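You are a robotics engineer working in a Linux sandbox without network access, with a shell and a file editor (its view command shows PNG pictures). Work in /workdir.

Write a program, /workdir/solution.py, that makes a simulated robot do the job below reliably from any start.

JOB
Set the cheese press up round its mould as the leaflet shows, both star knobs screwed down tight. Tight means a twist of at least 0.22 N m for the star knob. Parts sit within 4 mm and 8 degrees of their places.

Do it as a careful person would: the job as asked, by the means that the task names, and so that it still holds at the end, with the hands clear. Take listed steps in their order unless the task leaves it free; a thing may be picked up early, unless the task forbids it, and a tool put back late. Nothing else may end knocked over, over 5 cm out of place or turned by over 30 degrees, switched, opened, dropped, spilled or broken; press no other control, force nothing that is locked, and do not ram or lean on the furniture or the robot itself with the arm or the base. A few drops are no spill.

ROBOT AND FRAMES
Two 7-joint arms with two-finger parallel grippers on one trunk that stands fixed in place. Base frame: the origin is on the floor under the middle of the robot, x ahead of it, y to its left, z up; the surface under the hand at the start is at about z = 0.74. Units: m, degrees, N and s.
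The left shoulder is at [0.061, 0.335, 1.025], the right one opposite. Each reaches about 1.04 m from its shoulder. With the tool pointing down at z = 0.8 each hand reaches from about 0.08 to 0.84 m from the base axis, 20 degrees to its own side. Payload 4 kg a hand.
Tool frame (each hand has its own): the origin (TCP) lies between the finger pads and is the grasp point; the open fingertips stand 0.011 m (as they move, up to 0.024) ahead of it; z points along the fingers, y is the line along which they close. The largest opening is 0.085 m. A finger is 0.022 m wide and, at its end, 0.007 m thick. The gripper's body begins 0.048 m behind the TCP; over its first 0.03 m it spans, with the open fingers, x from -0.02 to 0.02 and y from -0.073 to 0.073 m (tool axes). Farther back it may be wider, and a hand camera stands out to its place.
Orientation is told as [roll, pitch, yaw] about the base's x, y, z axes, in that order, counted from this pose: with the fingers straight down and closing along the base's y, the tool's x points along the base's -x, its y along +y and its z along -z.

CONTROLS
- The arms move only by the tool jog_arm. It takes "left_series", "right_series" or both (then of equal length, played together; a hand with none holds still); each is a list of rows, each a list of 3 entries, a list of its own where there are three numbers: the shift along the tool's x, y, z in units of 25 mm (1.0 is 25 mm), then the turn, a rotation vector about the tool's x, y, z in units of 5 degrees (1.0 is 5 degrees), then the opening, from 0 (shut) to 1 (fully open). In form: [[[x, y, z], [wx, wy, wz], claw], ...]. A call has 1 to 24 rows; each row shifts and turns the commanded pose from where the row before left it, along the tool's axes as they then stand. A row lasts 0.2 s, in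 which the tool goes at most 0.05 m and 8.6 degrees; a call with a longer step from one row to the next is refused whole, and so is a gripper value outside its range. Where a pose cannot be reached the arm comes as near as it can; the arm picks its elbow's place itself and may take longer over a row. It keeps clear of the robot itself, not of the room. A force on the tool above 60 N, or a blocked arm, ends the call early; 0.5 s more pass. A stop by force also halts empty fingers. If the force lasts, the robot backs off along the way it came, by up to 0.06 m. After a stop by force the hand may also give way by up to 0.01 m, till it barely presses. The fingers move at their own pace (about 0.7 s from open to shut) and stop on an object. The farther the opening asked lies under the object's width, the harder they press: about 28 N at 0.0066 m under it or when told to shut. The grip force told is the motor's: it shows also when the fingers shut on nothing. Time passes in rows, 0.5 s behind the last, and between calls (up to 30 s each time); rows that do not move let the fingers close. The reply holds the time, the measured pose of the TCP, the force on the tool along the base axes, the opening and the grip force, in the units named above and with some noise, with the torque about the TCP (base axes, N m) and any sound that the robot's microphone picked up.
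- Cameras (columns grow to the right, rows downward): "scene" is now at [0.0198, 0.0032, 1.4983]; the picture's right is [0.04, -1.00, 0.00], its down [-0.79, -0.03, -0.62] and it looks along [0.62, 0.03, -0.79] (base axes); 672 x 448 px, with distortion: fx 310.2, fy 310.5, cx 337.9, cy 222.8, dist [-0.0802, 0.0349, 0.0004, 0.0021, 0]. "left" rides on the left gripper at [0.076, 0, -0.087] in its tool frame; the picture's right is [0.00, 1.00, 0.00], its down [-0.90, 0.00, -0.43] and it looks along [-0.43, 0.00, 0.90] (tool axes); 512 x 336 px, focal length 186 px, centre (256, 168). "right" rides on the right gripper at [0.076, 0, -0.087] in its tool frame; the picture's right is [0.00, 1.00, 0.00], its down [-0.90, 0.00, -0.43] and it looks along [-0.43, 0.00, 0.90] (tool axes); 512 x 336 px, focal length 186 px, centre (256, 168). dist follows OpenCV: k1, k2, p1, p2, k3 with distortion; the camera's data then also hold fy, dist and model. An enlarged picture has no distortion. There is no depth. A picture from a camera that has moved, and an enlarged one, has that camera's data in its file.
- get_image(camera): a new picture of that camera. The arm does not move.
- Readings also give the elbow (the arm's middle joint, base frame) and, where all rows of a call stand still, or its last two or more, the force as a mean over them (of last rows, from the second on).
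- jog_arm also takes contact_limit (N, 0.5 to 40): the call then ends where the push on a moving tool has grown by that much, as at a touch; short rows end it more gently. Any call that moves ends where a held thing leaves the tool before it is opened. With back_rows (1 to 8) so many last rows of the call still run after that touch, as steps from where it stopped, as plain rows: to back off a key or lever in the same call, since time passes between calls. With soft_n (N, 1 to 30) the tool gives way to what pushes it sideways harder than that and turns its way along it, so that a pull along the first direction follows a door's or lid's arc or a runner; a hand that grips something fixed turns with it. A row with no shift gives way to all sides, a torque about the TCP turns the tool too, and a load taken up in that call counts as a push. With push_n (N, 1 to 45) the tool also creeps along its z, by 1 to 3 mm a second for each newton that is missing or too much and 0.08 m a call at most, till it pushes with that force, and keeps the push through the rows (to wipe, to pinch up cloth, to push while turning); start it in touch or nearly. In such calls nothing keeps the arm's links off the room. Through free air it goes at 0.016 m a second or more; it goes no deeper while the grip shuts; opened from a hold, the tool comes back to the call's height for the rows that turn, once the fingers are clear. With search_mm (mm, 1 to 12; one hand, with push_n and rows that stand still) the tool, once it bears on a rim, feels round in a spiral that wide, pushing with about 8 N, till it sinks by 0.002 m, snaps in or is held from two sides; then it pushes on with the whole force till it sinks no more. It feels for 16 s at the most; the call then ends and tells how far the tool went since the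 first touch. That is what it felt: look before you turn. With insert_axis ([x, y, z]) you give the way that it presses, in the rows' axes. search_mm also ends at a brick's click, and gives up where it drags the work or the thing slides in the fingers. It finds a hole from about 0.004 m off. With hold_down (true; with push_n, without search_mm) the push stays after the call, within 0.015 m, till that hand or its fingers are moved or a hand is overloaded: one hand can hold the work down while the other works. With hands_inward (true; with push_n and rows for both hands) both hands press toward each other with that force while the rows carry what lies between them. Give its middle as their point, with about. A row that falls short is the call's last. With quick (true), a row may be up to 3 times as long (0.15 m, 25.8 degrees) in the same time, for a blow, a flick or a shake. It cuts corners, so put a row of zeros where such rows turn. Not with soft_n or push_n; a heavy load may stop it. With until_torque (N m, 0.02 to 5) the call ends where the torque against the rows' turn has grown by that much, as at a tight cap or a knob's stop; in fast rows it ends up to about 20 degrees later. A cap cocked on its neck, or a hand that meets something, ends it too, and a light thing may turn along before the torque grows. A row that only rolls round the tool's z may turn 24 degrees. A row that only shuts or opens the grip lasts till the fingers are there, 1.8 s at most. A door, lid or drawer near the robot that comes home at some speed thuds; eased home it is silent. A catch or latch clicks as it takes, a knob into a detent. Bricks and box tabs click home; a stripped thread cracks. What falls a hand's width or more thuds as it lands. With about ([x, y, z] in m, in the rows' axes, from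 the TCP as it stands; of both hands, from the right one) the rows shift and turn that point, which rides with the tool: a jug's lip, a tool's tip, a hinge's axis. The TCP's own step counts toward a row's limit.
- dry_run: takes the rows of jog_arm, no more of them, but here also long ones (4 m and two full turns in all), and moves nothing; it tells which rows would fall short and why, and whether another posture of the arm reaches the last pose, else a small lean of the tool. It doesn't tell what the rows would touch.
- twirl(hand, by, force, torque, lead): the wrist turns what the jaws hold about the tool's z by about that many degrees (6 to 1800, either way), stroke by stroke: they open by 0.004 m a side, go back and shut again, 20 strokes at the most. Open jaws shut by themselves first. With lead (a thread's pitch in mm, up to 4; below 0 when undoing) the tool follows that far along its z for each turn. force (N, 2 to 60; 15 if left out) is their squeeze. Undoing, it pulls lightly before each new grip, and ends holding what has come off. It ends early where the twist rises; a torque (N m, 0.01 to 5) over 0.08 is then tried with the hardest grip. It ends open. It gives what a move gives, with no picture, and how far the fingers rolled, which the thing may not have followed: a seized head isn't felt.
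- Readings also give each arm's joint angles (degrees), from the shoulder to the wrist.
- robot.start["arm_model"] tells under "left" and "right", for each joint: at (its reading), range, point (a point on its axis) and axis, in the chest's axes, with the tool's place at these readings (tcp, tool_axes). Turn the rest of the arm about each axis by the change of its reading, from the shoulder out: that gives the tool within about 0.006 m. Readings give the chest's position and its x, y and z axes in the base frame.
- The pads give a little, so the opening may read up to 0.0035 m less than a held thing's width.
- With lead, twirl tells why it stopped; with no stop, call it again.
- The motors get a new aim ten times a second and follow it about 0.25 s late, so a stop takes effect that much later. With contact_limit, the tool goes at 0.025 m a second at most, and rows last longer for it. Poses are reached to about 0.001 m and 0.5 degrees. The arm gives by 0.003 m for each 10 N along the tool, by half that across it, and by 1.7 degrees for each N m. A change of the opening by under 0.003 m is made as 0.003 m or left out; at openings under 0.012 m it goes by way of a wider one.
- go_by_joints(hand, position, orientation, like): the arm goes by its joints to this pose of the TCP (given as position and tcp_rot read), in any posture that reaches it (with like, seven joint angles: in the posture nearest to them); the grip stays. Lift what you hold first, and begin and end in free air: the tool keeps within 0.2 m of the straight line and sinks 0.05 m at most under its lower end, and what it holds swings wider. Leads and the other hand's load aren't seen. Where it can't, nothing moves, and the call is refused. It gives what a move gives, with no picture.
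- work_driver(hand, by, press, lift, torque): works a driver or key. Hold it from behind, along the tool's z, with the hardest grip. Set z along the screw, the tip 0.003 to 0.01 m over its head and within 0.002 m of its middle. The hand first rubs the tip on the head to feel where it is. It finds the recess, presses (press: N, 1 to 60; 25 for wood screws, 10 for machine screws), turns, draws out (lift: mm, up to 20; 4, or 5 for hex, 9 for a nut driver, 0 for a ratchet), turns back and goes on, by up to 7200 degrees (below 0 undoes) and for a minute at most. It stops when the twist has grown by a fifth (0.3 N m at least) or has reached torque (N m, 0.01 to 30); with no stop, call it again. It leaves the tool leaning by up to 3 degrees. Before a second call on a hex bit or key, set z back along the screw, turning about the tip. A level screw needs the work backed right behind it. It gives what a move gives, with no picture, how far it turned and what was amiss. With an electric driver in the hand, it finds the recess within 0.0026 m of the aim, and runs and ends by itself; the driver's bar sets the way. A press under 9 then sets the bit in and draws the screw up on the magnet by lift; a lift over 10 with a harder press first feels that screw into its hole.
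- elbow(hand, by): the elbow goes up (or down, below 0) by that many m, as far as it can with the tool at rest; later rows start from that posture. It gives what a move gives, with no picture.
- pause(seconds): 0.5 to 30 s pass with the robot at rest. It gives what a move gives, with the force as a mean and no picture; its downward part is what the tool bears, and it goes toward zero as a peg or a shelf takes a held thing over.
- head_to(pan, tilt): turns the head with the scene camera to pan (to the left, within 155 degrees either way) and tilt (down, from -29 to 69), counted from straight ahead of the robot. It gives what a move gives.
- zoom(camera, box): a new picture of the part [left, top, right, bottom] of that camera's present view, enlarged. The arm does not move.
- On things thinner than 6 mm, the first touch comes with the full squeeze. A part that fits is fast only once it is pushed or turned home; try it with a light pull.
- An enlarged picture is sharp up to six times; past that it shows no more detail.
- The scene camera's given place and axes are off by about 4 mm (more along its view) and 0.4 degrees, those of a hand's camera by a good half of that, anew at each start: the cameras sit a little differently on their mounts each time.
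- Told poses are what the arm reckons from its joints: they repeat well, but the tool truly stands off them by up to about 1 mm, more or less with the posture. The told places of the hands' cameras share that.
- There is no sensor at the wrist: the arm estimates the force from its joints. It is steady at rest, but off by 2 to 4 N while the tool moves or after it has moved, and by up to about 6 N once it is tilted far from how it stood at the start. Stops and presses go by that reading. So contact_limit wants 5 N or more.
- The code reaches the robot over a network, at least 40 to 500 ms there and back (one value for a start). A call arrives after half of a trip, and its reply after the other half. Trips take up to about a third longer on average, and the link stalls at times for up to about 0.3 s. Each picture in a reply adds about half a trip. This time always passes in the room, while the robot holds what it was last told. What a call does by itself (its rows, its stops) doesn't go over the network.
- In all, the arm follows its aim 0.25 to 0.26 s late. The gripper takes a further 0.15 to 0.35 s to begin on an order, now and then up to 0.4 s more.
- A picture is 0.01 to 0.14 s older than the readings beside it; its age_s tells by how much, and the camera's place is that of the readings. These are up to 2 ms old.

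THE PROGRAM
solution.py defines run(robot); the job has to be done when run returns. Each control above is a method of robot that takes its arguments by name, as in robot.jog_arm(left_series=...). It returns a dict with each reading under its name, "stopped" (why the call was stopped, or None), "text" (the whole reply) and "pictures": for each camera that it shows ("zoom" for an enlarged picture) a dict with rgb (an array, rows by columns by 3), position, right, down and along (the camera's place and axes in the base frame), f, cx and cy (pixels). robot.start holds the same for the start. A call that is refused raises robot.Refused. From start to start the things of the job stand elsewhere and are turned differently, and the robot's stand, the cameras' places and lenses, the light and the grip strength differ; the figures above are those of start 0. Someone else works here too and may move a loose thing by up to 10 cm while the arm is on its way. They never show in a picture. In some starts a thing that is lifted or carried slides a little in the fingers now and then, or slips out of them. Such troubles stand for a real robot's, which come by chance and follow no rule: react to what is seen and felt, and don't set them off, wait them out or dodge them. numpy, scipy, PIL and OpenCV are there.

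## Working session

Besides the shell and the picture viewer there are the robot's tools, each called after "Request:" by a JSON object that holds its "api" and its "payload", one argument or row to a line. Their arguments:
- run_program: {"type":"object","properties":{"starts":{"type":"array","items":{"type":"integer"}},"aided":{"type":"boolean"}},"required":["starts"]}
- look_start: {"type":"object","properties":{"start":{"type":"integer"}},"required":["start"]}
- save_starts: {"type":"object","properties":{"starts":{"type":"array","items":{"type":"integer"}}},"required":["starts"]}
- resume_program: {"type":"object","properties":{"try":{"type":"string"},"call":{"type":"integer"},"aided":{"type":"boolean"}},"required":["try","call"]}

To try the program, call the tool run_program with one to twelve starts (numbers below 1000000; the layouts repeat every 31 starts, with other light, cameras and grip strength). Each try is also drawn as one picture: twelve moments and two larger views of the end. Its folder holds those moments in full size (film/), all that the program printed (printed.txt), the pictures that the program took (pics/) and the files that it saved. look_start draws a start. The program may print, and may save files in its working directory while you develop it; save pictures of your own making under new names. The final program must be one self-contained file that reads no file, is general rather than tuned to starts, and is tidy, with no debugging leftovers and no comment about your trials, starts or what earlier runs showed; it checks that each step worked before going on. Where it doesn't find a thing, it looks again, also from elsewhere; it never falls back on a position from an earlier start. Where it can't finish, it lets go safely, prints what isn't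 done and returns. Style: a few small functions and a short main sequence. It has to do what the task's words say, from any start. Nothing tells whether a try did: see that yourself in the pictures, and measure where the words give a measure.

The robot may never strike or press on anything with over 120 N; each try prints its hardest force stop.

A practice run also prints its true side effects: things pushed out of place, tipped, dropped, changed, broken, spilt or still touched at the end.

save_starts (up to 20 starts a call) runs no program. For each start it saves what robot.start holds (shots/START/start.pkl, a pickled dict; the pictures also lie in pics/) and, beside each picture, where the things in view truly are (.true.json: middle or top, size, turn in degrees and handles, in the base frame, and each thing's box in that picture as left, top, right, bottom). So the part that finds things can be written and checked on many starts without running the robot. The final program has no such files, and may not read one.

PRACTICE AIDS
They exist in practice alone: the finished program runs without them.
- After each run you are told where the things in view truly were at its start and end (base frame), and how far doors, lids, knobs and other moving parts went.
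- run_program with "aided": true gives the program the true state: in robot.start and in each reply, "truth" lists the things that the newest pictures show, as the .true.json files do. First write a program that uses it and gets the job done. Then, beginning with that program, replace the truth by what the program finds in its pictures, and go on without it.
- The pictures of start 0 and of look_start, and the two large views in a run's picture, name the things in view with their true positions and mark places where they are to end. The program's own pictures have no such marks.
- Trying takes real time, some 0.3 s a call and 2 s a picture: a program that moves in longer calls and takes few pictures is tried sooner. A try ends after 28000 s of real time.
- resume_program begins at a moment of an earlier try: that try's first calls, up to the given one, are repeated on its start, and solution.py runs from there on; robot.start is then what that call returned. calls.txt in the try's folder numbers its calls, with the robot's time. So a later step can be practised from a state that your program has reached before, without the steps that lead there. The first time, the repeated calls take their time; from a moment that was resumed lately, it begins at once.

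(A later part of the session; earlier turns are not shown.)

```bash
cd /workdir/dev; cat a_geom.py b_view.py c_fit.py d_parts.py
```

```text
"""Assembles the cheese press. Lengths are in mm, angles in degrees, poses are 4x4 matrices."""
from contextlib import suppress
from copy import copy
from dataclasses import dataclass
from functools import cache, partial
from itertools import product, zip_longest

import cv2
import numpy as np
from numpy.linalg import inv
from scipy.spatial.transform import Rotation

X, Y, Z = np.eye(3)


# ---------------------------------------------------------------- poses

def unit(v):
    return v / np.maximum(np.linalg.norm(v, axis=-1, keepdims=True), 1e-9)


def frame(at=(0, 0, 0), axes=np.eye(3)):
    pose = np.eye(4)
    pose[:3, :3], pose[:3, 3] = axes, at
    return pose


def turn(vector):
    return frame(axes=Rotation.from_rotvec(vector, degrees=True).as_matrix())


def turn_of(pose):
    return Rotation.from_matrix(pose[:3, :3]).as_rotvec(degrees=True)


def apply(pose, points):
    return np.asarray(points, float) @ pose[:3, :3].T + pose[:3, 3]


def nudged(pose, shift=(0, 0, 0), vector=(0, 0, 0)):
    """The pose shifted, and turned about its own origin, along the outer axes."""
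    return frame(pose[:3, 3] + shift, turn(vector)[:3, :3] @ pose[:3, :3])


def raised(pose, height):
    return frame(pose[:3, 3] + height * Z, pose[:3, :3])


def difference(pose, other):
    """The shift and the turn that lead from the other pose to this one."""
    return np.r_[pose[:3, 3] - other[:3, 3], turn_of(pose @ inv(other))]


def angle(a, b):
    return np.degrees(np.arccos(np.clip(unit(a) @ unit(b), -1, 1)))


def heading(v):
    return np.degrees(np.arctan2(v[1], v[0]))


def spaced(first, last, longest):
    return np.linspace(first, last, 1 + int(np.ceil(abs(last - first) / longest)))


# ---------------------------------------------------------------- shapes

@dataclass
class Shape:
    """Edges are rows of (point, tangent, radius): with a radius, the outline of a round bar."""
    edges: np.ndarray
    distance: callable

    def __add__(self, other):
        return Shape(np.vstack([self.edges, other.edges]),
                     lambda p: np.minimum(self.distance(p), other.distance(p)))

    def placed(self, pose):
        edges = np.c_[apply(pose, self.edges[:, :3]), self.edges[:, 3:6] @ pose[:3, :3].T, self.edges[:, 6]]
        back = inv(pose)
        return Shape(edges, lambda p: self.distance(apply(back, p)))


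def path(points, radius=0):
    middles, tangents = (points[1:] + points[:-1]) / 2, unit(np.diff(points, axis=0))
    return np.vstack([np.c_[middles, tangents, np.full(len(middles), r)] for r in {radius, -radius}])


def line(a, b, radius=0, step=3):
    return path(np.linspace(a, b, 2 + int(np.linalg.norm(np.subtract(a, b)) / step)), radius)


def circle(radius, z, x=0, wave=lambda a: 1):
    a = np.radians(np.arange(-.5, 360))
    rows = path(np.c_[x + radius * wave(a) * np.cos(a), radius * wave(a) * np.sin(a), np.full(len(a), z)])
    return rows[::12 if radius < 7 else 6 if radius < 25 else 4]


def revolved(profile, wave=lambda a: 1):
    """A solid turned from a closed (radius, height) profile that runs outward along its underside first."""
    corners = np.array(profile, float)
    low = np.array([-4, corners[:, 1].min() - 4])
    high = corners.max(0) + 4
    mask = np.zeros(((high - low) * 8).astype(int)[::-1] + 1, np.uint8)
    drawn = np.where([True, False] & (corners == 0), low, corners)
    cv2.fillPoly(mask, [np.round((drawn - low) * 8).astype(np.int32)], 1)
    table = (cv2.distanceTransform(1 - mask, cv2.DIST_L2, 5) - cv2.distanceTransform(mask, cv2.DIST_L2, 5)) / 8

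    def distance(p):
        r, z = np.hypot(p[..., 0], p[..., 1]) / wave(np.arctan2(p[..., 1], p[..., 0])), p[..., 2]
        near_r, near_z = np.minimum(r, high[0] - .2), np.clip(z, low[1], high[1] - .2)
        inner = table[((near_z - low[1]) * 8 + .5).astype(int), ((near_r - low[0]) * 8 + .5).astype(int)]
        return inner + np.hypot(r - near_r, z - near_z)

    edges = [circle(r, z, wave=wave) for r, z in corners if r > 0]
    edges += [line((0, 0, z0), (0, 0, z1), r0, 1.5) for (r0, z0), (r1, z1) in zip(corners, corners[1:])
              if r0 == r1 and z1 > z0 + 4 and wave(0) == 1]
    return Shape(np.vstack(edges), distance)


def box(size, rounding=0):
    half = np.array(size) / 2
    corners = np.array(list(product((-1, 1), repeat=3))) * (half - rounding)
    edges = [line(a, b, rounding, 3 if np.abs(a - b).sum() < 40 else 6) for a, b in product(corners, corners)
             if (a != b).sum() == 1 and a.sum() < b.sum()]

    def distance(p):
        out = np.abs(p) - half + rounding
        return np.linalg.norm(np.maximum(out, 0), axis=-1) + np.minimum(out.max(-1), 0) - rounding

    return Shape(np.vstack(edges), distance)


def block(low, high, rounding=0):
    return box(np.subtract(high, low), rounding).placed(frame(np.add(low, high) / 2))


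def with_edges(shape, *edges):
    return Shape(np.vstack([shape.edges, *edges]), shape.distance)


def coil(radius, wire, turns, heights):
    """A spring whose wire is at the given heights after the given numbers of turns."""
    t = np.linspace(0, turns[-1], int(24 * turns[-1]) + 1)
    points = np.c_[radius * np.cos(2 * np.pi * t), radius * np.sin(2 * np.pi * t), np.interp(t, turns, heights)]

    def distance(p):
        laps = np.arctan2(p[..., 1], p[..., 0])[..., None] / (2 * np.pi) % 1 + np.arange(np.ceil(turns[-1]))
        gap = np.abs(np.interp(laps, turns, heights) - p[..., 2:]).min(-1)
        return np.hypot(np.hypot(p[..., 0], p[..., 1]) - radius, gap) - wire

    return Shape(path(points, wire), distance)


# ---------------------------------------------------------------- pictures

class View:
    """A picture with the pose of its camera, and whatever may stand in front of the things sought."""

    def __init__(self, picture, pose, screens=(), faint=.15):
        self.rgb, self.pose, self.screens, self.faint = picture["rgb"], pose, screens, faint
        self.f, self.centre = picture["f"], np.array([picture["cx"], picture["cy"]]) - .5
        tone = cv2.GaussianBlur(np.sqrt(self.rgb.astype(np.float32) + 8), (0, 0), 1)
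        self.slope = [cv2.Sobel(tone, -1, 1, 0) / 8, cv2.Sobel(tone, -1, 0, 1) / 8]
        self.lines = self.thin_lines()

    def thin_lines(self):
        """For each pixel on an edge, the cosine and sine of twice its direction, times its clearness."""
        gx, gy = self.slope
        both = np.dstack([(gx * gx - gy * gy).sum(2), 2 * (gx * gy).sum(2)])
        power = np.linalg.norm(both, axis=2)
        way = np.arctan2(both[..., 1], both[..., 0]) / 2
        step = np.dstack([np.cos(way), np.sin(way)])
        grid = np.dstack(np.meshgrid(np.arange(power.shape[1]), np.arange(power.shape[0])))
        ridge = (power >= sample(power, grid + step)) & (power > sample(power, grid - step))
        floor = self.faint ** 2 + 6 * np.percentile(power, 35)
        return (both * (ridge / (power + floor))[..., None]).astype(np.float32)

    def past(self, others, part):
        """The same view, knowing that the other parts may hide this one."""
        sight = np.linspace(part.middle, self.pose[:3, 3], 30)
        view = copy(self)
        view.screens = [*self.screens, *(o for o in others if o.distance(sight).min() < part.radius)]
        return view

    def project(self, points, shifts=None):
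        """The points' pixels; with shifts, a row of them for each shift."""
        q = np.moveaxis(apply(inv(self.pose), points), -1, 0)
        if shifts is not None:
            q = q[:, None].astype(np.float32) + (shifts @ self.pose[:3, :3]).T[..., None].astype(np.float32)
        depth = np.maximum(q[2], 1) / self.f
        return np.stack([q[0] / depth + float(self.centre[0]), q[1] / depth + float(self.centre[1])], -1)

    def scale(self, point):
        """Pixels for each mm at that point."""
        return self.f / apply(inv(self.pose), point)[2]

    def on_level(self, pixels, z):
        rays = np.insert((np.asarray(pixels) - self.centre) / self.f, 2, 1, axis=-1) @ self.pose[:3, :3].T
        return self.pose[:3, 3] + rays * (z - self.pose[2, 3]) / rays[..., 2:]

    def outline(self, shape, pose):
        """The shape's edge points that show in this picture, with their pixels and their normals there.
        Of points that fall together, one is kept."""
        eye = apply(inv(pose), self.pose[:3, 3])
        points, tangents, radii = shape.edges[:, :3], shape.edges[:, 3:6], shape.edges[:, 6:]
        sight = eye - points
        side = unit(np.cross(tangents, sight))
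        toward = np.cross(side, tangents)
        share = radii / np.maximum((toward * sight).sum(1, keepdims=True), 1.01 * np.abs(radii) + 1e-9)
        points = points + radii * (side * np.sqrt(1 - share ** 2) + toward * share)
        pixels = self.project(apply(pose, points))
        keep = ((pixels > 3) & (pixels < np.array(self.rgb.shape[1::-1]) - 4)).all(1)
        points, tangents, pixels = points[keep], tangents[keep], pixels[keep]
        rays = points[:, None] + unit(eye - points)[:, None] * np.geomspace(1, 110, 34)[:, None]
        keep = shape.distance(rays).min(1, initial=9) > -.25
        for screen in self.screens:
            keep[keep] = in_sight(apply(pose, points[keep]), self.pose[:3, 3], screen)
        cells = np.floor(pixels[keep] / (.7 * self.scale(apply(pose, shape.edges[0, :3])))) @ (1, 1e5)
        keep = np.flatnonzero(keep)[np.sort(np.unique(cells, return_index=True)[1])]
        points, pixels = points[keep], pixels[keep]
        along = unit(self.project(apply(pose, points + .1 * tangents[keep])) - pixels)
        return apply(pose, points), pixels, along[:, ::-1] * (1, -1)

    def nearest_edges(self, pixels, normals, reach):
        """How far along each normal the best edge lies, and how clear it is."""
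        steps = np.arange(-np.ceil(reach) - 1, np.ceil(reach) + 2)
        spots = pixels[:, None] + normals[:, None] * steps[:, None]
        along = normals[:, None, ::-1] * (1, -1)
        gx, gy = (sum(sample(g, spots + k * along) for k in (-2, 0, 2)) / 3 for g in self.slope)
        nx, ny = normals[:, None, :1], normals[:, None, 1:]
        across = np.linalg.norm(gx * nx + gy * ny, axis=2)
        slanted = np.linalg.norm(gx * ny - gy * nx, axis=2)[:, 1:-1]
        before, here, after = across[:, :-2], across[:, 1:-1], across[:, 2:]
        peak = (here >= before) & (here > after) & (here > 2 * slanted)
        offset = steps[1:-1] + np.where(peak, (before - after) / np.minimum(before - 2 * here + after, -1e-9) / 2, 0)
        clear = peak * here ** 2 / (here ** 2 + self.faint ** 2)
        best = np.arange(len(pixels)), (clear * np.exp(-(offset / reach) ** 2)).argmax(1)
        return offset[best], clear[best]


def in_sight(points, eye, screen):
    """Which of the points the screen does not hide from the eye."""
    way, span = unit(eye - points), np.linalg.norm(eye - points, axis=1)
    gone, clear = np.ones(len(points)), np.ones(len(points), bool)
    while (going := np.flatnonzero(clear & (gone < span))).size:
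        room = screen.distance(points[going] + way[going] * gone[going, None])
        clear[going] = room > .3
        gone[going] += np.maximum(room, 3)
    return clear


def sample(image, spots):
    """The image's values at rows of pixels."""
    return np.concatenate([cv2.remap(image, some.astype(np.float32), None, cv2.INTER_LINEAR)
                           for some in np.split(spots, range(30000, len(spots), 30000))])


# ---------------------------------------------------------------- fitting shapes to pictures

def edge_equations(shape, pose, view, reach):
    """Weighted rows that tie a shift and a turn of the pose to the edges seen within reach mm."""
    points, pixels, normals = view.outline(shape, pose)
    if len(points) == 0:
        return np.zeros((0, 6)), np.zeros(0)
    reach = max(reach * view.scale(points.mean(0)), 1.5)
    offset, clear = view.nearest_edges(pixels, normals, reach)
    depth = apply(inv(view.pose), points)[:, 2:]
    pull = np.c_[normals * view.f, -(normals * (pixels - view.centre)).sum(1)] / depth @ view.pose[:3, :3].T
    rows = np.c_[pull, np.radians(np.cross(points - pose[:3, 3], pull))]
    weight = np.sqrt(clear) / (1 + (2.5 * offset / reach) ** 2) / (reach / 1.5)
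    return rows * weight[:, None], offset * weight


def refine(shape, pose, views, stiffness, reaches):
    """Pull the pose onto the edges; the 6x6 stiffness holds it back toward where it began."""
    first = pose
    for reach in reaches:
        moved = difference(pose, first)
        rows, offsets = zip(*(edge_equations(shape, pose, view, reach) for view in views))
        step = np.linalg.lstsq(np.vstack([*rows, stiffness]), np.concatenate([*offsets, -stiffness @ moved]))[0]
        pose = nudged(pose, step[:3], step[3:])
    return pose


def stiff(shifts, turns, axes=np.eye(3)):
    """Stiffness for the given spreads of shift and turn along the given axes."""
    spreads = np.r_[np.ones(3) * shifts, np.ones(3) * turns]
    return np.kron(np.eye(2), axes.T) / spreads[:, None]


def hits(shape, pose, views):
    """For each of the shape's visible edge points, how well the pictures show it."""
    found = [np.zeros(8)]
    for view in views:
        points, pixels, normals = view.outline(shape, pose)
        if len(points):
            slack = max(.3 * view.scale(points.mean(0)), 1)
            offset, clear = view.nearest_edges(pixels, normals, slack)
            found.append(clear * np.exp(-(offset / slack) ** 2))
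    return np.concatenate(found)


def evidence(shape, pose, views):
    """How many more of the shape's edge points the pictures show than chance would."""
    return (hits(shape, pose, views) - .24).sum()


def matches(shape, guesses, views, shifts, blur):
    """How well the shape meets the pictures' edges, for each guessed pose moved by each shift."""
    totals, counts = np.zeros((len(guesses), len(shifts))), np.full((len(guesses), 1), 8)
    for view in views:
        shrink = min(1, 1.2 / (blur * view.scale(guesses[0][:3, 3])))
        lines = cv2.resize(view.lines, None, fx=shrink, fy=shrink, interpolation=cv2.INTER_AREA)
        lines = cv2.GaussianBlur(lines, (0, 0), 1.2) / shrink
        for i, pose in enumerate(guesses):
            points, _, normals = view.outline(shape, pose)
            if len(points) == 0:
                continue
            some = slice(None, None, 1 + len(points) // 140)
            nx, ny = normals[some].T.astype(np.float32)
            for batch in (slice(j, j + 500) for j in range(0, len(shifts), 500)):
                found = sample(lines, (view.project(points[some], shifts[batch]) + .5) * shrink - .5)
                match = found[..., 0] * (nx * nx - ny * ny) + found[..., 1] * (2 * nx * ny)
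                totals[i, batch] += np.clip(match, -.1, .3).mean(1) * len(points)
            counts[i] += len(points)
    return totals / counts


def peaks(values, places, apart, count):
    """The indices of the highest values whose places lie so far apart."""
    values = values.copy()
    for _ in range(count):
        best = values.argmax()
        if values[best] > -np.inf:
            yield best
        values[np.linalg.norm(places - places[best], axis=1) < apart] = -np.inf


def grid(reach, step, axes=np.eye(3)):
    marks = [np.arange(-(r // step), r // step + 1) * step for r in reach]
    return np.stack(np.meshgrid(*marks), -1).reshape(-1, 3) @ axes.T


def locate(shape, guesses, views, shifts, stiffness, blur=1.2, tries=6):
    """The pose near one of the guesses that suits the pictures best, and the share of its edges that they show."""
    found = [(values[i], nudged(pose, shifts[i]))
             for pose, values in zip(guesses, matches(shape, guesses, views, shifts, blur))
             for i in peaks(values, shifts, 3 * blur, 3)]
    starts = [guesses[0], *(pose for _, pose in sorted(found, key=lambda f: -f[0])[:tries])]
    reaches = np.geomspace(2 * max(blur, 1.2), .3, 7)
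    poses = [refine(shape, pose, views, stiffness, reaches) for pose in starts]
    best = refine(shape, max(poses, key=lambda pose: evidence(shape, pose, views)), views, stiffness, reaches[2:])
    return best, hits(shape, best, views).mean()


# ---------------------------------------------------------------- the parts

TABLE, BOARD, RESTS, ROD_X, ROD_TOP = 740, 750, 758, 82.3, 168
KNOB_SEAT, PITCH, TURNS = 156.5, 1.25, 6

# Redness, blueness, brightness and busyness against the board's grey, in the order of finding.
TONES = {"mould": (.04, -.09, .33, .03), "follower": (-.37, .32, -.3, .04),
         "tray": (.01, -.02, -.17, .01), "dark bar": (.29, -.22, -.6, .12), "pale bar": (.19, -.34, 0, .12),
         "pusher block": (.37, -.34, -.78, .06), "pin": (.8, -.02, -.9, .18), "knob": (.08, -.18, -.6, .17),
         "spring cup": (.03, -.02, -.94, .18), "spring": (.03, -.03, -.22, .23)}


@dataclass(eq=False)
class Part:
    """Grips are (cost, pose of the fingertips in the part), tilts the ways in which it may rest.
    The part fits the same every spin degrees."""
    name: str
    shape: Shape
    width: float = 0
    grips: list = ()
    tilts: tuple = (0,)
    spin: int = 15
    pose: np.ndarray = None

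    def __post_init__(self):
        points = self.shape.edges[:, :3]
        self.height = points[:, 2].max()
        self.radius = np.linalg.norm(points - self.height / 2 * Z, axis=1).max() + 2

    @property
    def middle(self):
        return apply(self.pose, self.height / 2 * Z)

    def distance(self, points):
        return self.shape.distance(apply(inv(self.pose), points))

    def upended(self, pose):
        return pose @ frame((30.1 if self.name == "spring" else self.height) * Z) @ turn(180 * X)

    def twins(self):
        """The poses in which the part looks as it does now; a spring may be used either way up."""
        return [self.pose, self.upended(self.pose)] if self.name == "spring" else [self.pose]


def pinches(low, shifts=(0,), leans=(0, 12, -12, 22, -22, 33, -33, 45, -45)):
    """Grips from above, leaning about the closing line, with the pads' lowest corner at the given height."""
    grips = []
    for lean, shift in product(leans, shifts):
        side = np.sign(lean) or 1
        corner = frame((side * (11 * (1 - abs(lean) / 45) + shift), 0, low)) @ turn(lean * Y) @ turn(180 * X)
        grips.append((abs(lean) / 15 + abs(shift) / 12, corner @ frame((-side * 11, 0, 0))))
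    return grips


def side_pinches(part):
    """Grips across the part's middle, also from its side and from beneath, with which it can be turned over."""
    return [((6 - depth + abs(up)) / 4, frame((part.height / 2 + up) * Z) @ turn(side * lean * Y) @ turn(180 * X) @ frame(depth * Z))
            for side, lean, up, depth in product((1, -1), (45, 68, 90, 112, 135), (0, 3, -3), (6, 2.5))]


def star(depth):
    return lambda a: 1 - depth * (1 - np.cos(6 * a)) / 2


def make_plate(pose=None):
    return Part("plate", block((-105, -62, 0), (105, 62, 20), 2.3), pose=pose)


def make_base():
    rod = revolved([(0, 26), (3.85, 26), (3.85, 166.7), (3, ROD_TOP), (0, ROD_TOP)])
    ring = revolved([(46.5, 20), (50, 20), (50, 25), (48, 25), (46.5, 23.5)])
    return Part("base", make_plate().shape + ring + rod.placed(frame(ROD_X * X)) + rod.placed(frame(-ROD_X * X)), spin=180)


def make_tray():
    shape = revolved([(0, 0), (44.6, 0), (52, 20), (49.3, 20), (42.4, 4.7), (38.4, 4.7), (38.4, 8.5),
                      (36.8, 8.5), (35.5, 4.7), (0, 4.7)])
    wall = frame((0, 46.4, 9.5)) @ turn(-22 * X)
    grips = [(cost, wall @ grip) for cost, grip in pinches(0, leans=(0, 12, -12, 22, -22))]
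    return Part("tray", shape, 3.5, grips, (0, 8))


def make_mould():
    shape = revolved([(0, 0), (35, 0), (35, 50), (32.45, 50), (32.45, 29.3), (0, 29.3)])
    return Part("mould", shape, 70, pinches(27), (0, 12, 90))


def make_follower():
    shape = revolved([(0, 0), (30, 0), (31, 1), (31, 7), (30, 8), (10, 8), (10, 30.6), (8.6, 32), (0, 32)])
    return Part("follower", shape, 20, pinches(15), (0, 14))


def make_pusher():
    shape = revolved([(11.5, 0), (19.4, 0), (20, .6), (20, 33.4), (19.4, 34), (0, 34), (0, 24), (10.5, 24), (10.5, 1)])
    return Part("pusher block", shape, 40, pinches(16), (0, 14, 28, 90))


def make_bar(name, height, middle):
    holes = [circle(r, z, x) for x, r in ((-ROD_X, 4.78), (0, middle), (ROD_X, 4.78)) for z in (0, height)]
    shape = with_edges(block((-102, -14, 0), (102, 14, height)), *holes)
    grips = [(cost + extra, grip) for extra, low in ((0, 2), (2, 6)) for cost, grip in pinches(low, range(-60, 61, 20))]
    return Part(name, shape, 28, grips, (0, 13, 26), 180)


def make_cup():
    shape = revolved([(4.6, 0), (13.7, 0), (14, .3), (14, 10), (12.5, 10), (11.55, 9), (11.55, 4), (5.4, 4), (4.6, 3.1)])
    return Part("spring cup", shape, 28, pinches(1.7, (0, 3)), (0, 18, 36, 90))


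def make_spring():
    return Part("spring", coil(8.83, 2.05, [0, 1, 5, 6], [2.45, 3.2, 26.8, 27.7]), 21.8, pinches(9, (0, 7)), (0, 25, 90))


def make_pin():
    shape = revolved([(0, 0), (3, 0), (3.8, .9), (3.8, 63.1), (3, 64), (0, 64)])
    shape.edges = shape.edges[np.abs(shape.edges[:, 2] - 63.1) > .01]
    bands = [circle(3.8, z + side) for z in (46, 51, 56) for side in (-.6, .6)]
    return Part("pin", with_edges(shape, *bands), 7.6, pinches(42, (0, 12.5)), (0, 90))


def make_knob():
    grip = revolved([(4.28, 6.4), (16.7, 6.4), (18.1, 7.8), (18.1, 17.6), (16.7, 19), (4.28, 19)], star(.145))
    grip.edges = grip.edges[np.hypot(*grip.edges[:, :2].T) > 6]
    hub = revolved([(4.28, 0), (9, 0), (9, 6.4), (4.28, 6.4)])
    shape = with_edges(grip + hub, circle(9.8, 19, wave=star(.18)), circle(4.28, 19))
    return Part("knob", shape, 33, pinches(6, (0, 3)), (0, 14, 30, 90))


def make_board():
    """The parts board with its rests, pegs and pin holder, and the table under it."""
    shape = block((-390, -150, 0), (390, 150, 10))
    for x, y in product((-55, 55), (62, 112)):
        shape += block((x - 3, y - 18, 10), (x + 3, y + 18, 18))
    for x, y, radius, top in ((-255, 25, 5.5, 20), (255, 25, 5.5, 20), (-190, 5, 11, 24)):
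        shape += revolved([(0, 10), (radius, 10), (radius, top), (0, top)]).placed(frame((x, y, 0)))
    return Part("board", shape + Shape(np.zeros((0, 7)), lambda p: p[..., 2]), spin=180)


def make_leaflet():
    return Part("leaflet", block((-210, -6, 0), (210, 6, 325)))
```

```bash
cd /workdir/dev; cat e_arm.py f_plan.py
```

```text
# ---------------------------------------------------------------- the arms

MOUNT = frame((76, 0, -87)) @ turn(-25.4 * Y) @ turn(90 * Z)
UPPER_ARM, FOREARM, WRIST, OPEN = 420.8, 314.4, 309.5, 85


def fingertip(width):
    """How far the fingertips stand ahead of the TCP at that opening."""
    return np.sqrt(57.5 ** 2 - (width / 2 - 5.7) ** 2) - 33


@cache
def pad():
    """A finger's end, with the middle of its inner tip edge at the origin."""
    a = np.radians(np.arange(0, 91, 15))
    arc = (6.15, -4.8) + 4.8 * np.c_[np.cos(a), np.sin(a)]
    edges = [line((6.15, 0, -4.8), (6.15, 6.65, -4.8), 4.8, .4), line((10.95, 1.55, -37.45), (10.95, 6.65, -37.45), 0, .4)]
    for y in (0, 1.55, 6.65):
        edges.append(line((-6.15, y, 0), (6.15, y, 0), 0, 1))
        for side in (1, -1):
            edges += [path(np.c_[side * arc[:, 0], np.full(len(a), y), arc[:, 1]]),
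                      line((side * 10.95, y, -37.45), (side * 10.95, y, -4.8), 0, 1.5)]
    slab, corners = block((-10.95, 0, -37.45), (10.95, 6.65, 0)), block((-10.95, -99, -99), (10.95, 99, 0), 4.8)
    return Shape(np.vstack(edges), lambda p: np.maximum(slab.distance(p), corners.distance(p)))


def pair(shape):
    return shape + shape.placed(frame(axes=np.diag([1., -1, 1])))


@cache
def fingers(width):
    finger = Shape(pad().edges[::3], pad().distance) + block((-9, 6.5, -38), (9, 13, -11)) + block((-20, 0, -58), (20, 33, -38))
    link = block((-21, 7, -90), (21, width / 2 + 36, min(fingertip(width) - 50, -33)))
    return pair(finger.placed(frame((0, width / 2, fingertip(width)))) + link) + block((-24, -10, -90), (24, 10, -57))


@cache
def gripper(width):
    """The whole hand, with some room to spare round its body and its camera."""
    body = block((-45, -50, -150), (45, 50, -76), 12) + block((-54, -54, -370), (54, 54, -130), 30)
    return fingers(width) + body + block((40, -30, -130), (108, 30, -70), 8)


def camera_pose(picture):
    axes = Rotation.from_matrix(np.transpose([picture[key] for key in ("right", "down", "along")]))
    return frame(np.array(picture["position"]) * 1000, axes.as_matrix())


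def zoom(robot, camera, lens, point, radius):
    """An enlarged picture round a point that is given in the camera's axes."""
    size = np.array(lens["rgb"].shape[1::-1])
    scale = lens["f"] / max(point[2], 1)
    half = size * np.clip(radius * scale / size[1], 1 / 12, 1 / 2)
    middle = np.clip(point[:2] * scale + (lens["cx"], lens["cy"]), half, size - half)
    return robot.zoom(camera=camera, box=np.r_[middle - half, middle + half].tolist())["pictures"]["zoom"]


def swing(pose):
    """The turn that leans the tool from pointing straight down."""
    return unit(np.cross(-Z, pose[:3, 2])) * angle(-Z, pose[:3, 2])


def hand_pose(position, lean, twist):
    return frame(position) @ turn(lean) @ turn(twist * Z) @ turn(180 * X)


class Trouble(Exception):
    """A step did not go as meant."""


class Arm:
    """The pose is where the tool is read to be, the aim where it was last sent.
    The hold is the load's pose in the tool, the source the tool's pose as it took the load.
    Shunned poses are those in which something has gone wrong."""

    def __init__(self, robot, name, side):
        self.robot, self.name, self.side = robot, name, side
        self.shoulder = np.array([61, 335 * side, 1025])
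        self.width, self.mount, self.load, self.hold, self.source = OPEN, MOUNT, None, None, None
        self.shunned = []
        self.read(robot.start)
        self.lens = robot.start["pictures"][name]
        self.lens_offset = difference(camera_pose(self.lens), self.pose @ MOUNT)[:3]

    def read(self, reply):
        axes = Rotation.from_euler("xyz", reply[self.name + "_tcp_rot"], degrees=True).as_matrix()
        self.pose = self.aim = frame(np.array(reply[self.name + "_position"]) * 1000, axes) @ turn(180 * Y)
        self.opening = reply[self.name + "_opening"] * 1000
        self.elbow = np.array(reply[self.name + "_elbow"]) * 1000 - self.shoulder
        self.force = np.array(reply[self.name + "_contact_force"])  #DEV
        self.moment = np.array(reply[self.name + "_moment"])  #DEV

    def call(self, control, **arguments):
        try:
            reply = getattr(self.robot, control)(**arguments)
        except self.robot.Refused as refusal:
            raise Trouble(f"the {self.name} arm refused to move: {refusal}")
        self.read(reply)
        dev_call(self, control, arguments, reply)  #DEV
        if self.load and (self.opening < max(self.load.width - 5.5, 1.2) or "left the tool" in str(reply["stopped"])):
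            part, self.load = self.load, None
            part.pose = None
            raise Trouble(f"the {part.name} slipped out")
        return reply

    def strain(self, pose):
        """Near zero where the arm is at ease, infinite where it cannot go."""
        wrist = apply(pose, -WRIST * Z) - self.shoulder
        span, along = np.linalg.norm(wrist), unit(wrist)
        if not 310 < span < 724:
            return np.inf
        share = (UPPER_ARM ** 2 - FOREARM ** 2 + span ** 2) / (2 * span)
        elbow = share * along + np.sqrt(UPPER_ARM ** 2 - share ** 2) * unit(Z - along * along[2])
        forearm = (wrist - elbow) @ pose[:3, :3]
        bend, roll, lean = angle(forearm, Z), abs(heading(forearm)), angle(pose[:3, 2], -Z)
        across = -self.side * (wrist[1] + self.shoulder[1])
        if not 15 < bend < 112 or roll > 155 or lean > 58 or across > 200:
            return np.inf
        excess = np.array([(span - 680) / 20, (380 - span) / 50, (bend - 100) / 8, (35 - bend) / 10,
                           (roll - 110) / 35, (lean - 20) / 25, across / 100])
        alike = sum(np.abs(pose - other)[:3, :3].max() < .4 and np.abs(pose - other)[:2, 3].max() < 60 for other in self.shunned)
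        return (np.maximum(excess, 0) ** 2).sum() + 1.5 * alike

    def raise_elbow(self):
        """Bring the elbow back to the top of its circle, from which it drifts as the arm moves."""
        along = unit(apply(self.pose, -WRIST * Z) - self.shoulder)
        out, up = (v - along * (v @ along) for v in (self.elbow, Z))
        if angle(out, up) > 16:
            before = self.pose  #DEV
            self.call("elbow", hand=self.name, by=(np.linalg.norm(out) * unit(up)[2] - out[2]) / 1000)
            note("  elbow", self.name, angle(out, up), angle(self.elbow - along * (self.elbow @ along), up), difference(self.pose, before))  #DEV

    def twist(self, pose):
        """The camera's heading round the tool, counted so that it never passes the wrist's stop."""
        outward = heading(pose[:3, 3] - self.shoulder)
        return outward + (heading((turn(-swing(pose)) @ pose)[:3, 0]) - outward + 180) % 360 - 180

    def route(self, corners, step=30):
        """The poses, one for each row, on straight lines through the corners."""
        poses = []
        for ends in zip(corners, corners[1:]):
            first, last = (np.r_[pose[:3, 3], swing(pose), self.twist(pose)] for pose in ends)
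            shift, lean, twist = (np.linalg.norm(change) for change in np.split(last - first, [3, 6]))
            count = int(np.ceil(max(shift / step, (lean + twist) / 8)))
            poses += [hand_pose(v[:3], v[3:6], v[6]) for v in np.linspace(first, last, count + 1)[1:]]
        return poses

    def follow(self, poses, **options):
        """Play one row for each pose; true if nothing stopped the arm or held it back."""
        for some in (poses[i:i + 24] for i in range(0, len(poses), 24)):
            steps = [inv(a) @ b for a, b in zip([self.aim, *some], some)]
            rows = [[(step[:3, 3] / 25).tolist(), (turn_of(step) / 5).tolist(), self.width / OPEN] for step in steps]
            if self.call("jog_arm", **{self.name + "_series": rows}, **options)["stopped"]:
                return False
            error = difference(self.pose, some[-1])
            if np.linalg.norm(error) < 3.5:
                self.aim = nudged(some[-1], error[:3] / 6, error[3:] / 6)
            else: note("    OFF", self.name, error, DEV["joints"], [l[:200] for l in DEV["text"].split("\n") if ": [" not in l and not l.startswith(("left_", "right_", "time_s"))])  #DEV
            if np.linalg.norm(error) > 8:
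                return False
        return True

    def move(self, *corners, step=30, **options):
        return self.follow(self.route([self.aim, *corners], step) + [corners[-1]], **options)

    def grip(self, width):
        self.width = float(np.clip(width, 0, OPEN))
        self.follow([self.aim] * 4)

    def calibrate(self):
        """Find how the camera sits on its mount from the look of the open fingers; true if they were seen."""
        points = apply(inv(MOUNT), [(0, -45, -3), (0, 45, -3)])
        views = [View(zoom(self.robot, self.name, self.lens, point, 25), MOUNT) for point in points]
        pads = pair(pad().placed(frame((0, 42.65, 10.95))))
        pose, score = locate(pads, [np.eye(4)], views, grid((8, 8, 10), 1), stiff(5, .1), 1)
        note("calibrated", self.name, score, difference(inv(pose) @ MOUNT, MOUNT))  #DEV
        if score > .55:
            self.mount = inv(pose) @ MOUNT
        return score > .55

    def placed(self, picture):
        """The tool's pose as this picture of its camera was taken."""
        return nudged(camera_pose(picture), -self.lens_offset) @ inv(MOUNT)

    def look(self, point, radius):
        picture = zoom(self.robot, self.name, self.lens, apply(inv(self.pose @ self.mount), point), radius)
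        tool = self.placed(picture)
        view = View(picture, tool @ self.mount, [fingers(round(self.opening)).placed(tool)])
        view.tool = tool
        view.opening = self.opening  #DEV
        return view


# ---------------------------------------------------------------- planning

def gaps(shape, pose, parts):
    """The room between the shape at that pose and each of the parts near it."""
    found = [99]
    for part in parts:
        into = inv(part.pose) @ pose
        if shape.distance(apply(inv(pose), part.middle)) < part.radius + 20:
            found.append(min(part.shape.distance(apply(into, shape.edges[::2, :3])).min(),
                             shape.distance(apply(inv(into), part.shape.edges[::2, :3])).min()))
    return np.array(found)


def crowding(width, pose, parts):
    room = gaps(gripper(width), pose, parts)
    return np.inf if room.min() < .6 else (np.maximum(1 - room / 10, 0) ** 2).sum() * 2


def backed_off(pose, distance):
    """The tool drawn back upward in the plane of its pads."""
    return nudged(pose, distance * unit(Z - pose[:3, 1] * pose[2, 1]))


def opened(part):
    return min(part.width + 13, OPEN)


def cheapest(options, extra, bound=np.inf):
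    """The (cost, choice) with the lowest cost once the costly extra(choice) is added."""
    best = bound, None
    for cost, choice in sorted(options, key=lambda option: option[0]):
        if cost >= best[0]:
            break
        best = min(best, (cost + extra(choice), choice), key=lambda option: option[0])
    return best


def best_spin(arm, part, pose, grip, rise, others, bound):
    """The cheapest tool pose for this grip on the part at that pose, with room to rise."""
    def extra(tool):
        cost = max(crowding(width, tool, others) for width in (part.width, opened(part)))
        return cost if cost == np.inf else cost + max(crowding(opened(part), backed_off(tool, height), others)
                                                      for height in np.arange(20, rise, 20))

    tools = [pose @ turn(by * Z) @ grip @ frame(-fingertip(part.width) * Z) for by in range(0, 360, part.spin) if bound > 0]
    return cheapest([(arm.strain(tool) + arm.strain(raised(tool, rise)), tool) for tool in tools], extra, bound)


def plan_carry(arms, part, grips, seats, rise, others):
    """The arm, the part's pose and the tool poses that bring it to one of the (cost, seat)s; None if there is no way."""
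    best = np.inf, None
    for (cost, grip), arm, pose in product(sorted(grips, key=lambda g: g[0]), arms, part.twins()):
        cost += max(-arm.side * pose[1, 3], 0) / 100 + .5 * (arm is not arms[0])
        taking, take = best_spin(arm, part, pose, grip, 45, others, best[0] - cost)
        for extra, seat in seats if take is not None else ():
            putting, put = best_spin(arm, part, seat, grip, rise, others, best[0] - cost - taking - extra)
            if put is not None:
                best = cost + taking + putting + extra, (arm, pose, take, put)
    note("plan", part.name, best[0], best[1] and (best[1][0].name, angle(best[1][2][:3, 2], -Z), angle(best[1][3][:3, 2], -Z), best[1][0].twist(best[1][2]), best[1][0].twist(best[1][3])))  #DEV
    return best[1]


def resting_places(arms, part, board, others):
    """The (cost, pose)s in which the part may be set down on the board: upright, or lying so that it is easy to take."""
    spots = apply(board.pose, grid((340, 100, 0), 20) + 10 * Z)
    spots = spots[board.distance(spots + 100 * Z) > 99.9]
    room = np.min([other.distance(spots + 10 * Z) for other in others if other is not board], axis=0)
    places = []
    for arm in arms:
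        spot = spots[(np.minimum(room, 90) - np.linalg.norm(spots - (560, 250 * arm.side, BOARD), axis=1) / 8).argmax()]
        if part.name != "pin":
            places.append((0, frame(spot)))
        for way in range(0, 360, 30):
            middle = frame(spot + part.width / 2 * Z) @ turn(way * Z)
            tools = [middle @ turn(45 * Y) @ turn(180 * X) @ turn(flip * Z) @ frame(-45 * Z) for flip in (0, 180)]
            awkward = min(arm.strain(tool) + 3 * crowding(opened(part), tool, others) for tool in tools)
            places.append((8 + awkward, middle @ turn(90 * Y) @ frame(-part.height / 2 * Z)))
    return sorted((place for place in places if place[0] < np.inf), key=lambda place: place[0])


def plan_drag(arms, part, others):
    """The arm, the pose of its shut fingers on top of the part, and the shift that gives the part more room."""
    def cramped(shift):
        if min(gaps(part.shape, nudged(part.pose, share * shift + 2.5 * Z), others).min() for share in (.5, 1)) < 0:
            return np.inf
        return (np.maximum(1 - gaps(part.shape, nudged(part.pose, shift + 20 * Z), others) / 60, 0) ** 2).sum()

    shift = min((apply(turn(way * Z), 22 * X) for way in range(0, 360, 30)), key=cramped)
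    top = frame((*part.middle[:2], apply(part.pose, part.shape.edges[:, :3])[:, 2].max()))
    tools = [(cost, top @ turn(by * Z) @ grip @ frame(-fingertip(0) * Z)) for cost, grip in pinches(1) for by in range(0, 360, 30)]
    options = [(cost + arm.strain(tool) + arm.strain(nudged(tool, shift)), (arm, tool, shift))
               for arm, (cost, tool) in product(arms, tools)]
    if cramped(shift) < np.inf:
        return cheapest(options, lambda choice: sum(crowding(0, nudged(choice[1], by), others) for by in (0, shift)))[1]


def swung(tool, pivot, by):
    """The tool turned clockwise about the upright through the pivot."""
    return frame(pivot) @ turn(-by * Z) @ frame(-pivot) @ tool


def plan_strokes(arms, knob, sink, others):
    """The arm, the tool pose that starts each stroke on a knob that will sink so far, and the stroke's angle."""
    pivot, options = knob.pose[:3, 3], []
    for (cost, grip), arm in product(knob.grips, arms):
        first = knob.pose @ grip @ frame(-fingertip(knob.width) * Z)
        tools = [swung(first, pivot, by) for by in range(0, 630, 15)]
        strains = [arm.strain(tool) for tool in tools]
        cost += .5 * (arm is not arms[0])
        options += [(cost + 40 / count + max(strains[i:i + count + 1]), (arm, tools[i:i + count + 1]))
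                    for i, count in product(range(24), (2, 6, 10, 14, 18))]

    def extra(choice):
        return max(crowding(opened(knob), raised(tool, -sink), others) for tool in choice[1][::2])

    cost, choice = cheapest(options, extra)
    if choice is None:
        raise Trouble("no way was found to turn the knob")
    arm, tools = choice
    note("strokes", cost, arm.name, angle(tools[0][:3, 2], -Z), arm.twist(tools[0]), 15 * (len(tools) - 1))  #DEV
    return arm, tools[0], 15 * (len(tools) - 1)


def within_reach(arm, pose):
    wrist = apply(pose, -WRIST * Z) - arm.shoulder
    return nudged(pose, -unit(wrist) * max(np.linalg.norm(wrist) - 723, 0))


def bulk(arm):
    shape = gripper(round(max(arm.width, arm.opening)))
    return shape + arm.load.shape.placed(arm.hold) if arm.load else shape


def rise_clear(arm, others):
    """Draw the hand and its load up out of whatever is round them."""
    height = next((h for h in range(0, 200, 10) if gaps(bulk(arm), raised(arm.aim, h), others).min() > 12), 200)
    if height:
        arm.move(within_reach(arm, raised(arm.aim, height)), step=10)


def travel(arm, goal, others):
    """Go to the goal over the lowest level that is clear of everything, and of any loose part that was moved."""
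    shape, ends = bulk(arm), (arm.aim, goal)
    wanted = min(20, *(gaps(shape, end, others).min() - 2 for end in ends))
    lowest = min(end[2, 3] for end in ends)
    if np.linalg.norm((goal - arm.aim)[:2, 3]) > 80:
        lowest = max(lowest, *(BOARD + 72 + end[2, 3] - apply(end, shape.edges[:, :3])[:, 2].min() for end in ends))
    best = -np.inf, None
    for level in np.arange(lowest, 1150, 25):
        corners = [arm.aim, *(raised(end, max(level - end[2, 3], 0)) for end in ends), goal]
        poses = [within_reach(arm, pose) for pose in arm.route(corners, 25)] + [goal]
        room = min(gaps(shape, pose, others).min() for pose in poses)
        best = max(best, (room, poses), key=lambda option: option[0])
        if room >= wanted:
            break
    if best[0] < wanted: note("    TIGHT travel", best[0], wanted)  #DEV
    arm.raise_elbow()
    if not arm.follow(best[1] + [goal] * 2):
        raise Trouble(f"the {arm.name} arm was stopped on its way")
    arm.raise_elbow()
    if np.linalg.norm(difference(arm.pose, goal)) > 1.6:
        note("    resync", difference(arm.pose, goal))  #DEV
        arm.aim = arm.pose
        arm.move(goal, goal)


def viewpoints(arm, part, others, count, apart):
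    """Tool poses whose camera sees the part aslant, twisted so far apart from each other."""
    middle, twists = part.middle, []
    outward = unit((middle - arm.shoulder) * (1, 1, 0))
    poses = [hand_pose(middle, lean * np.cross(outward, Z), twist) @ frame(-(part.radius * .7 + back) * Z)
             for lean, twist, back in product((0, 15, 30, 45), range(0, 360, 20), (55, 85, 130))]

    def sight(pose):
        return (pose @ MOUNT)[:3, 3] - middle

    def hindrance(pose):
        ray = middle + np.linspace(.15, 1, 30)[:, None] * sight(pose)
        if gaps(gripper(OPEN), pose, [part, *others]).min() < 18:
            return np.inf
        return sum(5 for other in others if other.distance(ray).min() < 8)

    for _ in range(count):
        options = [(arm.strain(pose) + abs(arm.twist(pose) - arm.twist(arm.pose)) / 200 + np.linalg.norm(sight(pose)) / 40
                    + angle(pose[:3, 2], -Z) / 50, pose) for pose in poses
                   if 19 < angle(sight(pose), Z) < 55 and all(abs(arm.twist(pose) - twist) > apart for twist in twists)]
        pose = cheapest(options, hindrance)[1]
        if pose is not None:
            twists.append(arm.twist(pose))
            yield pose
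```

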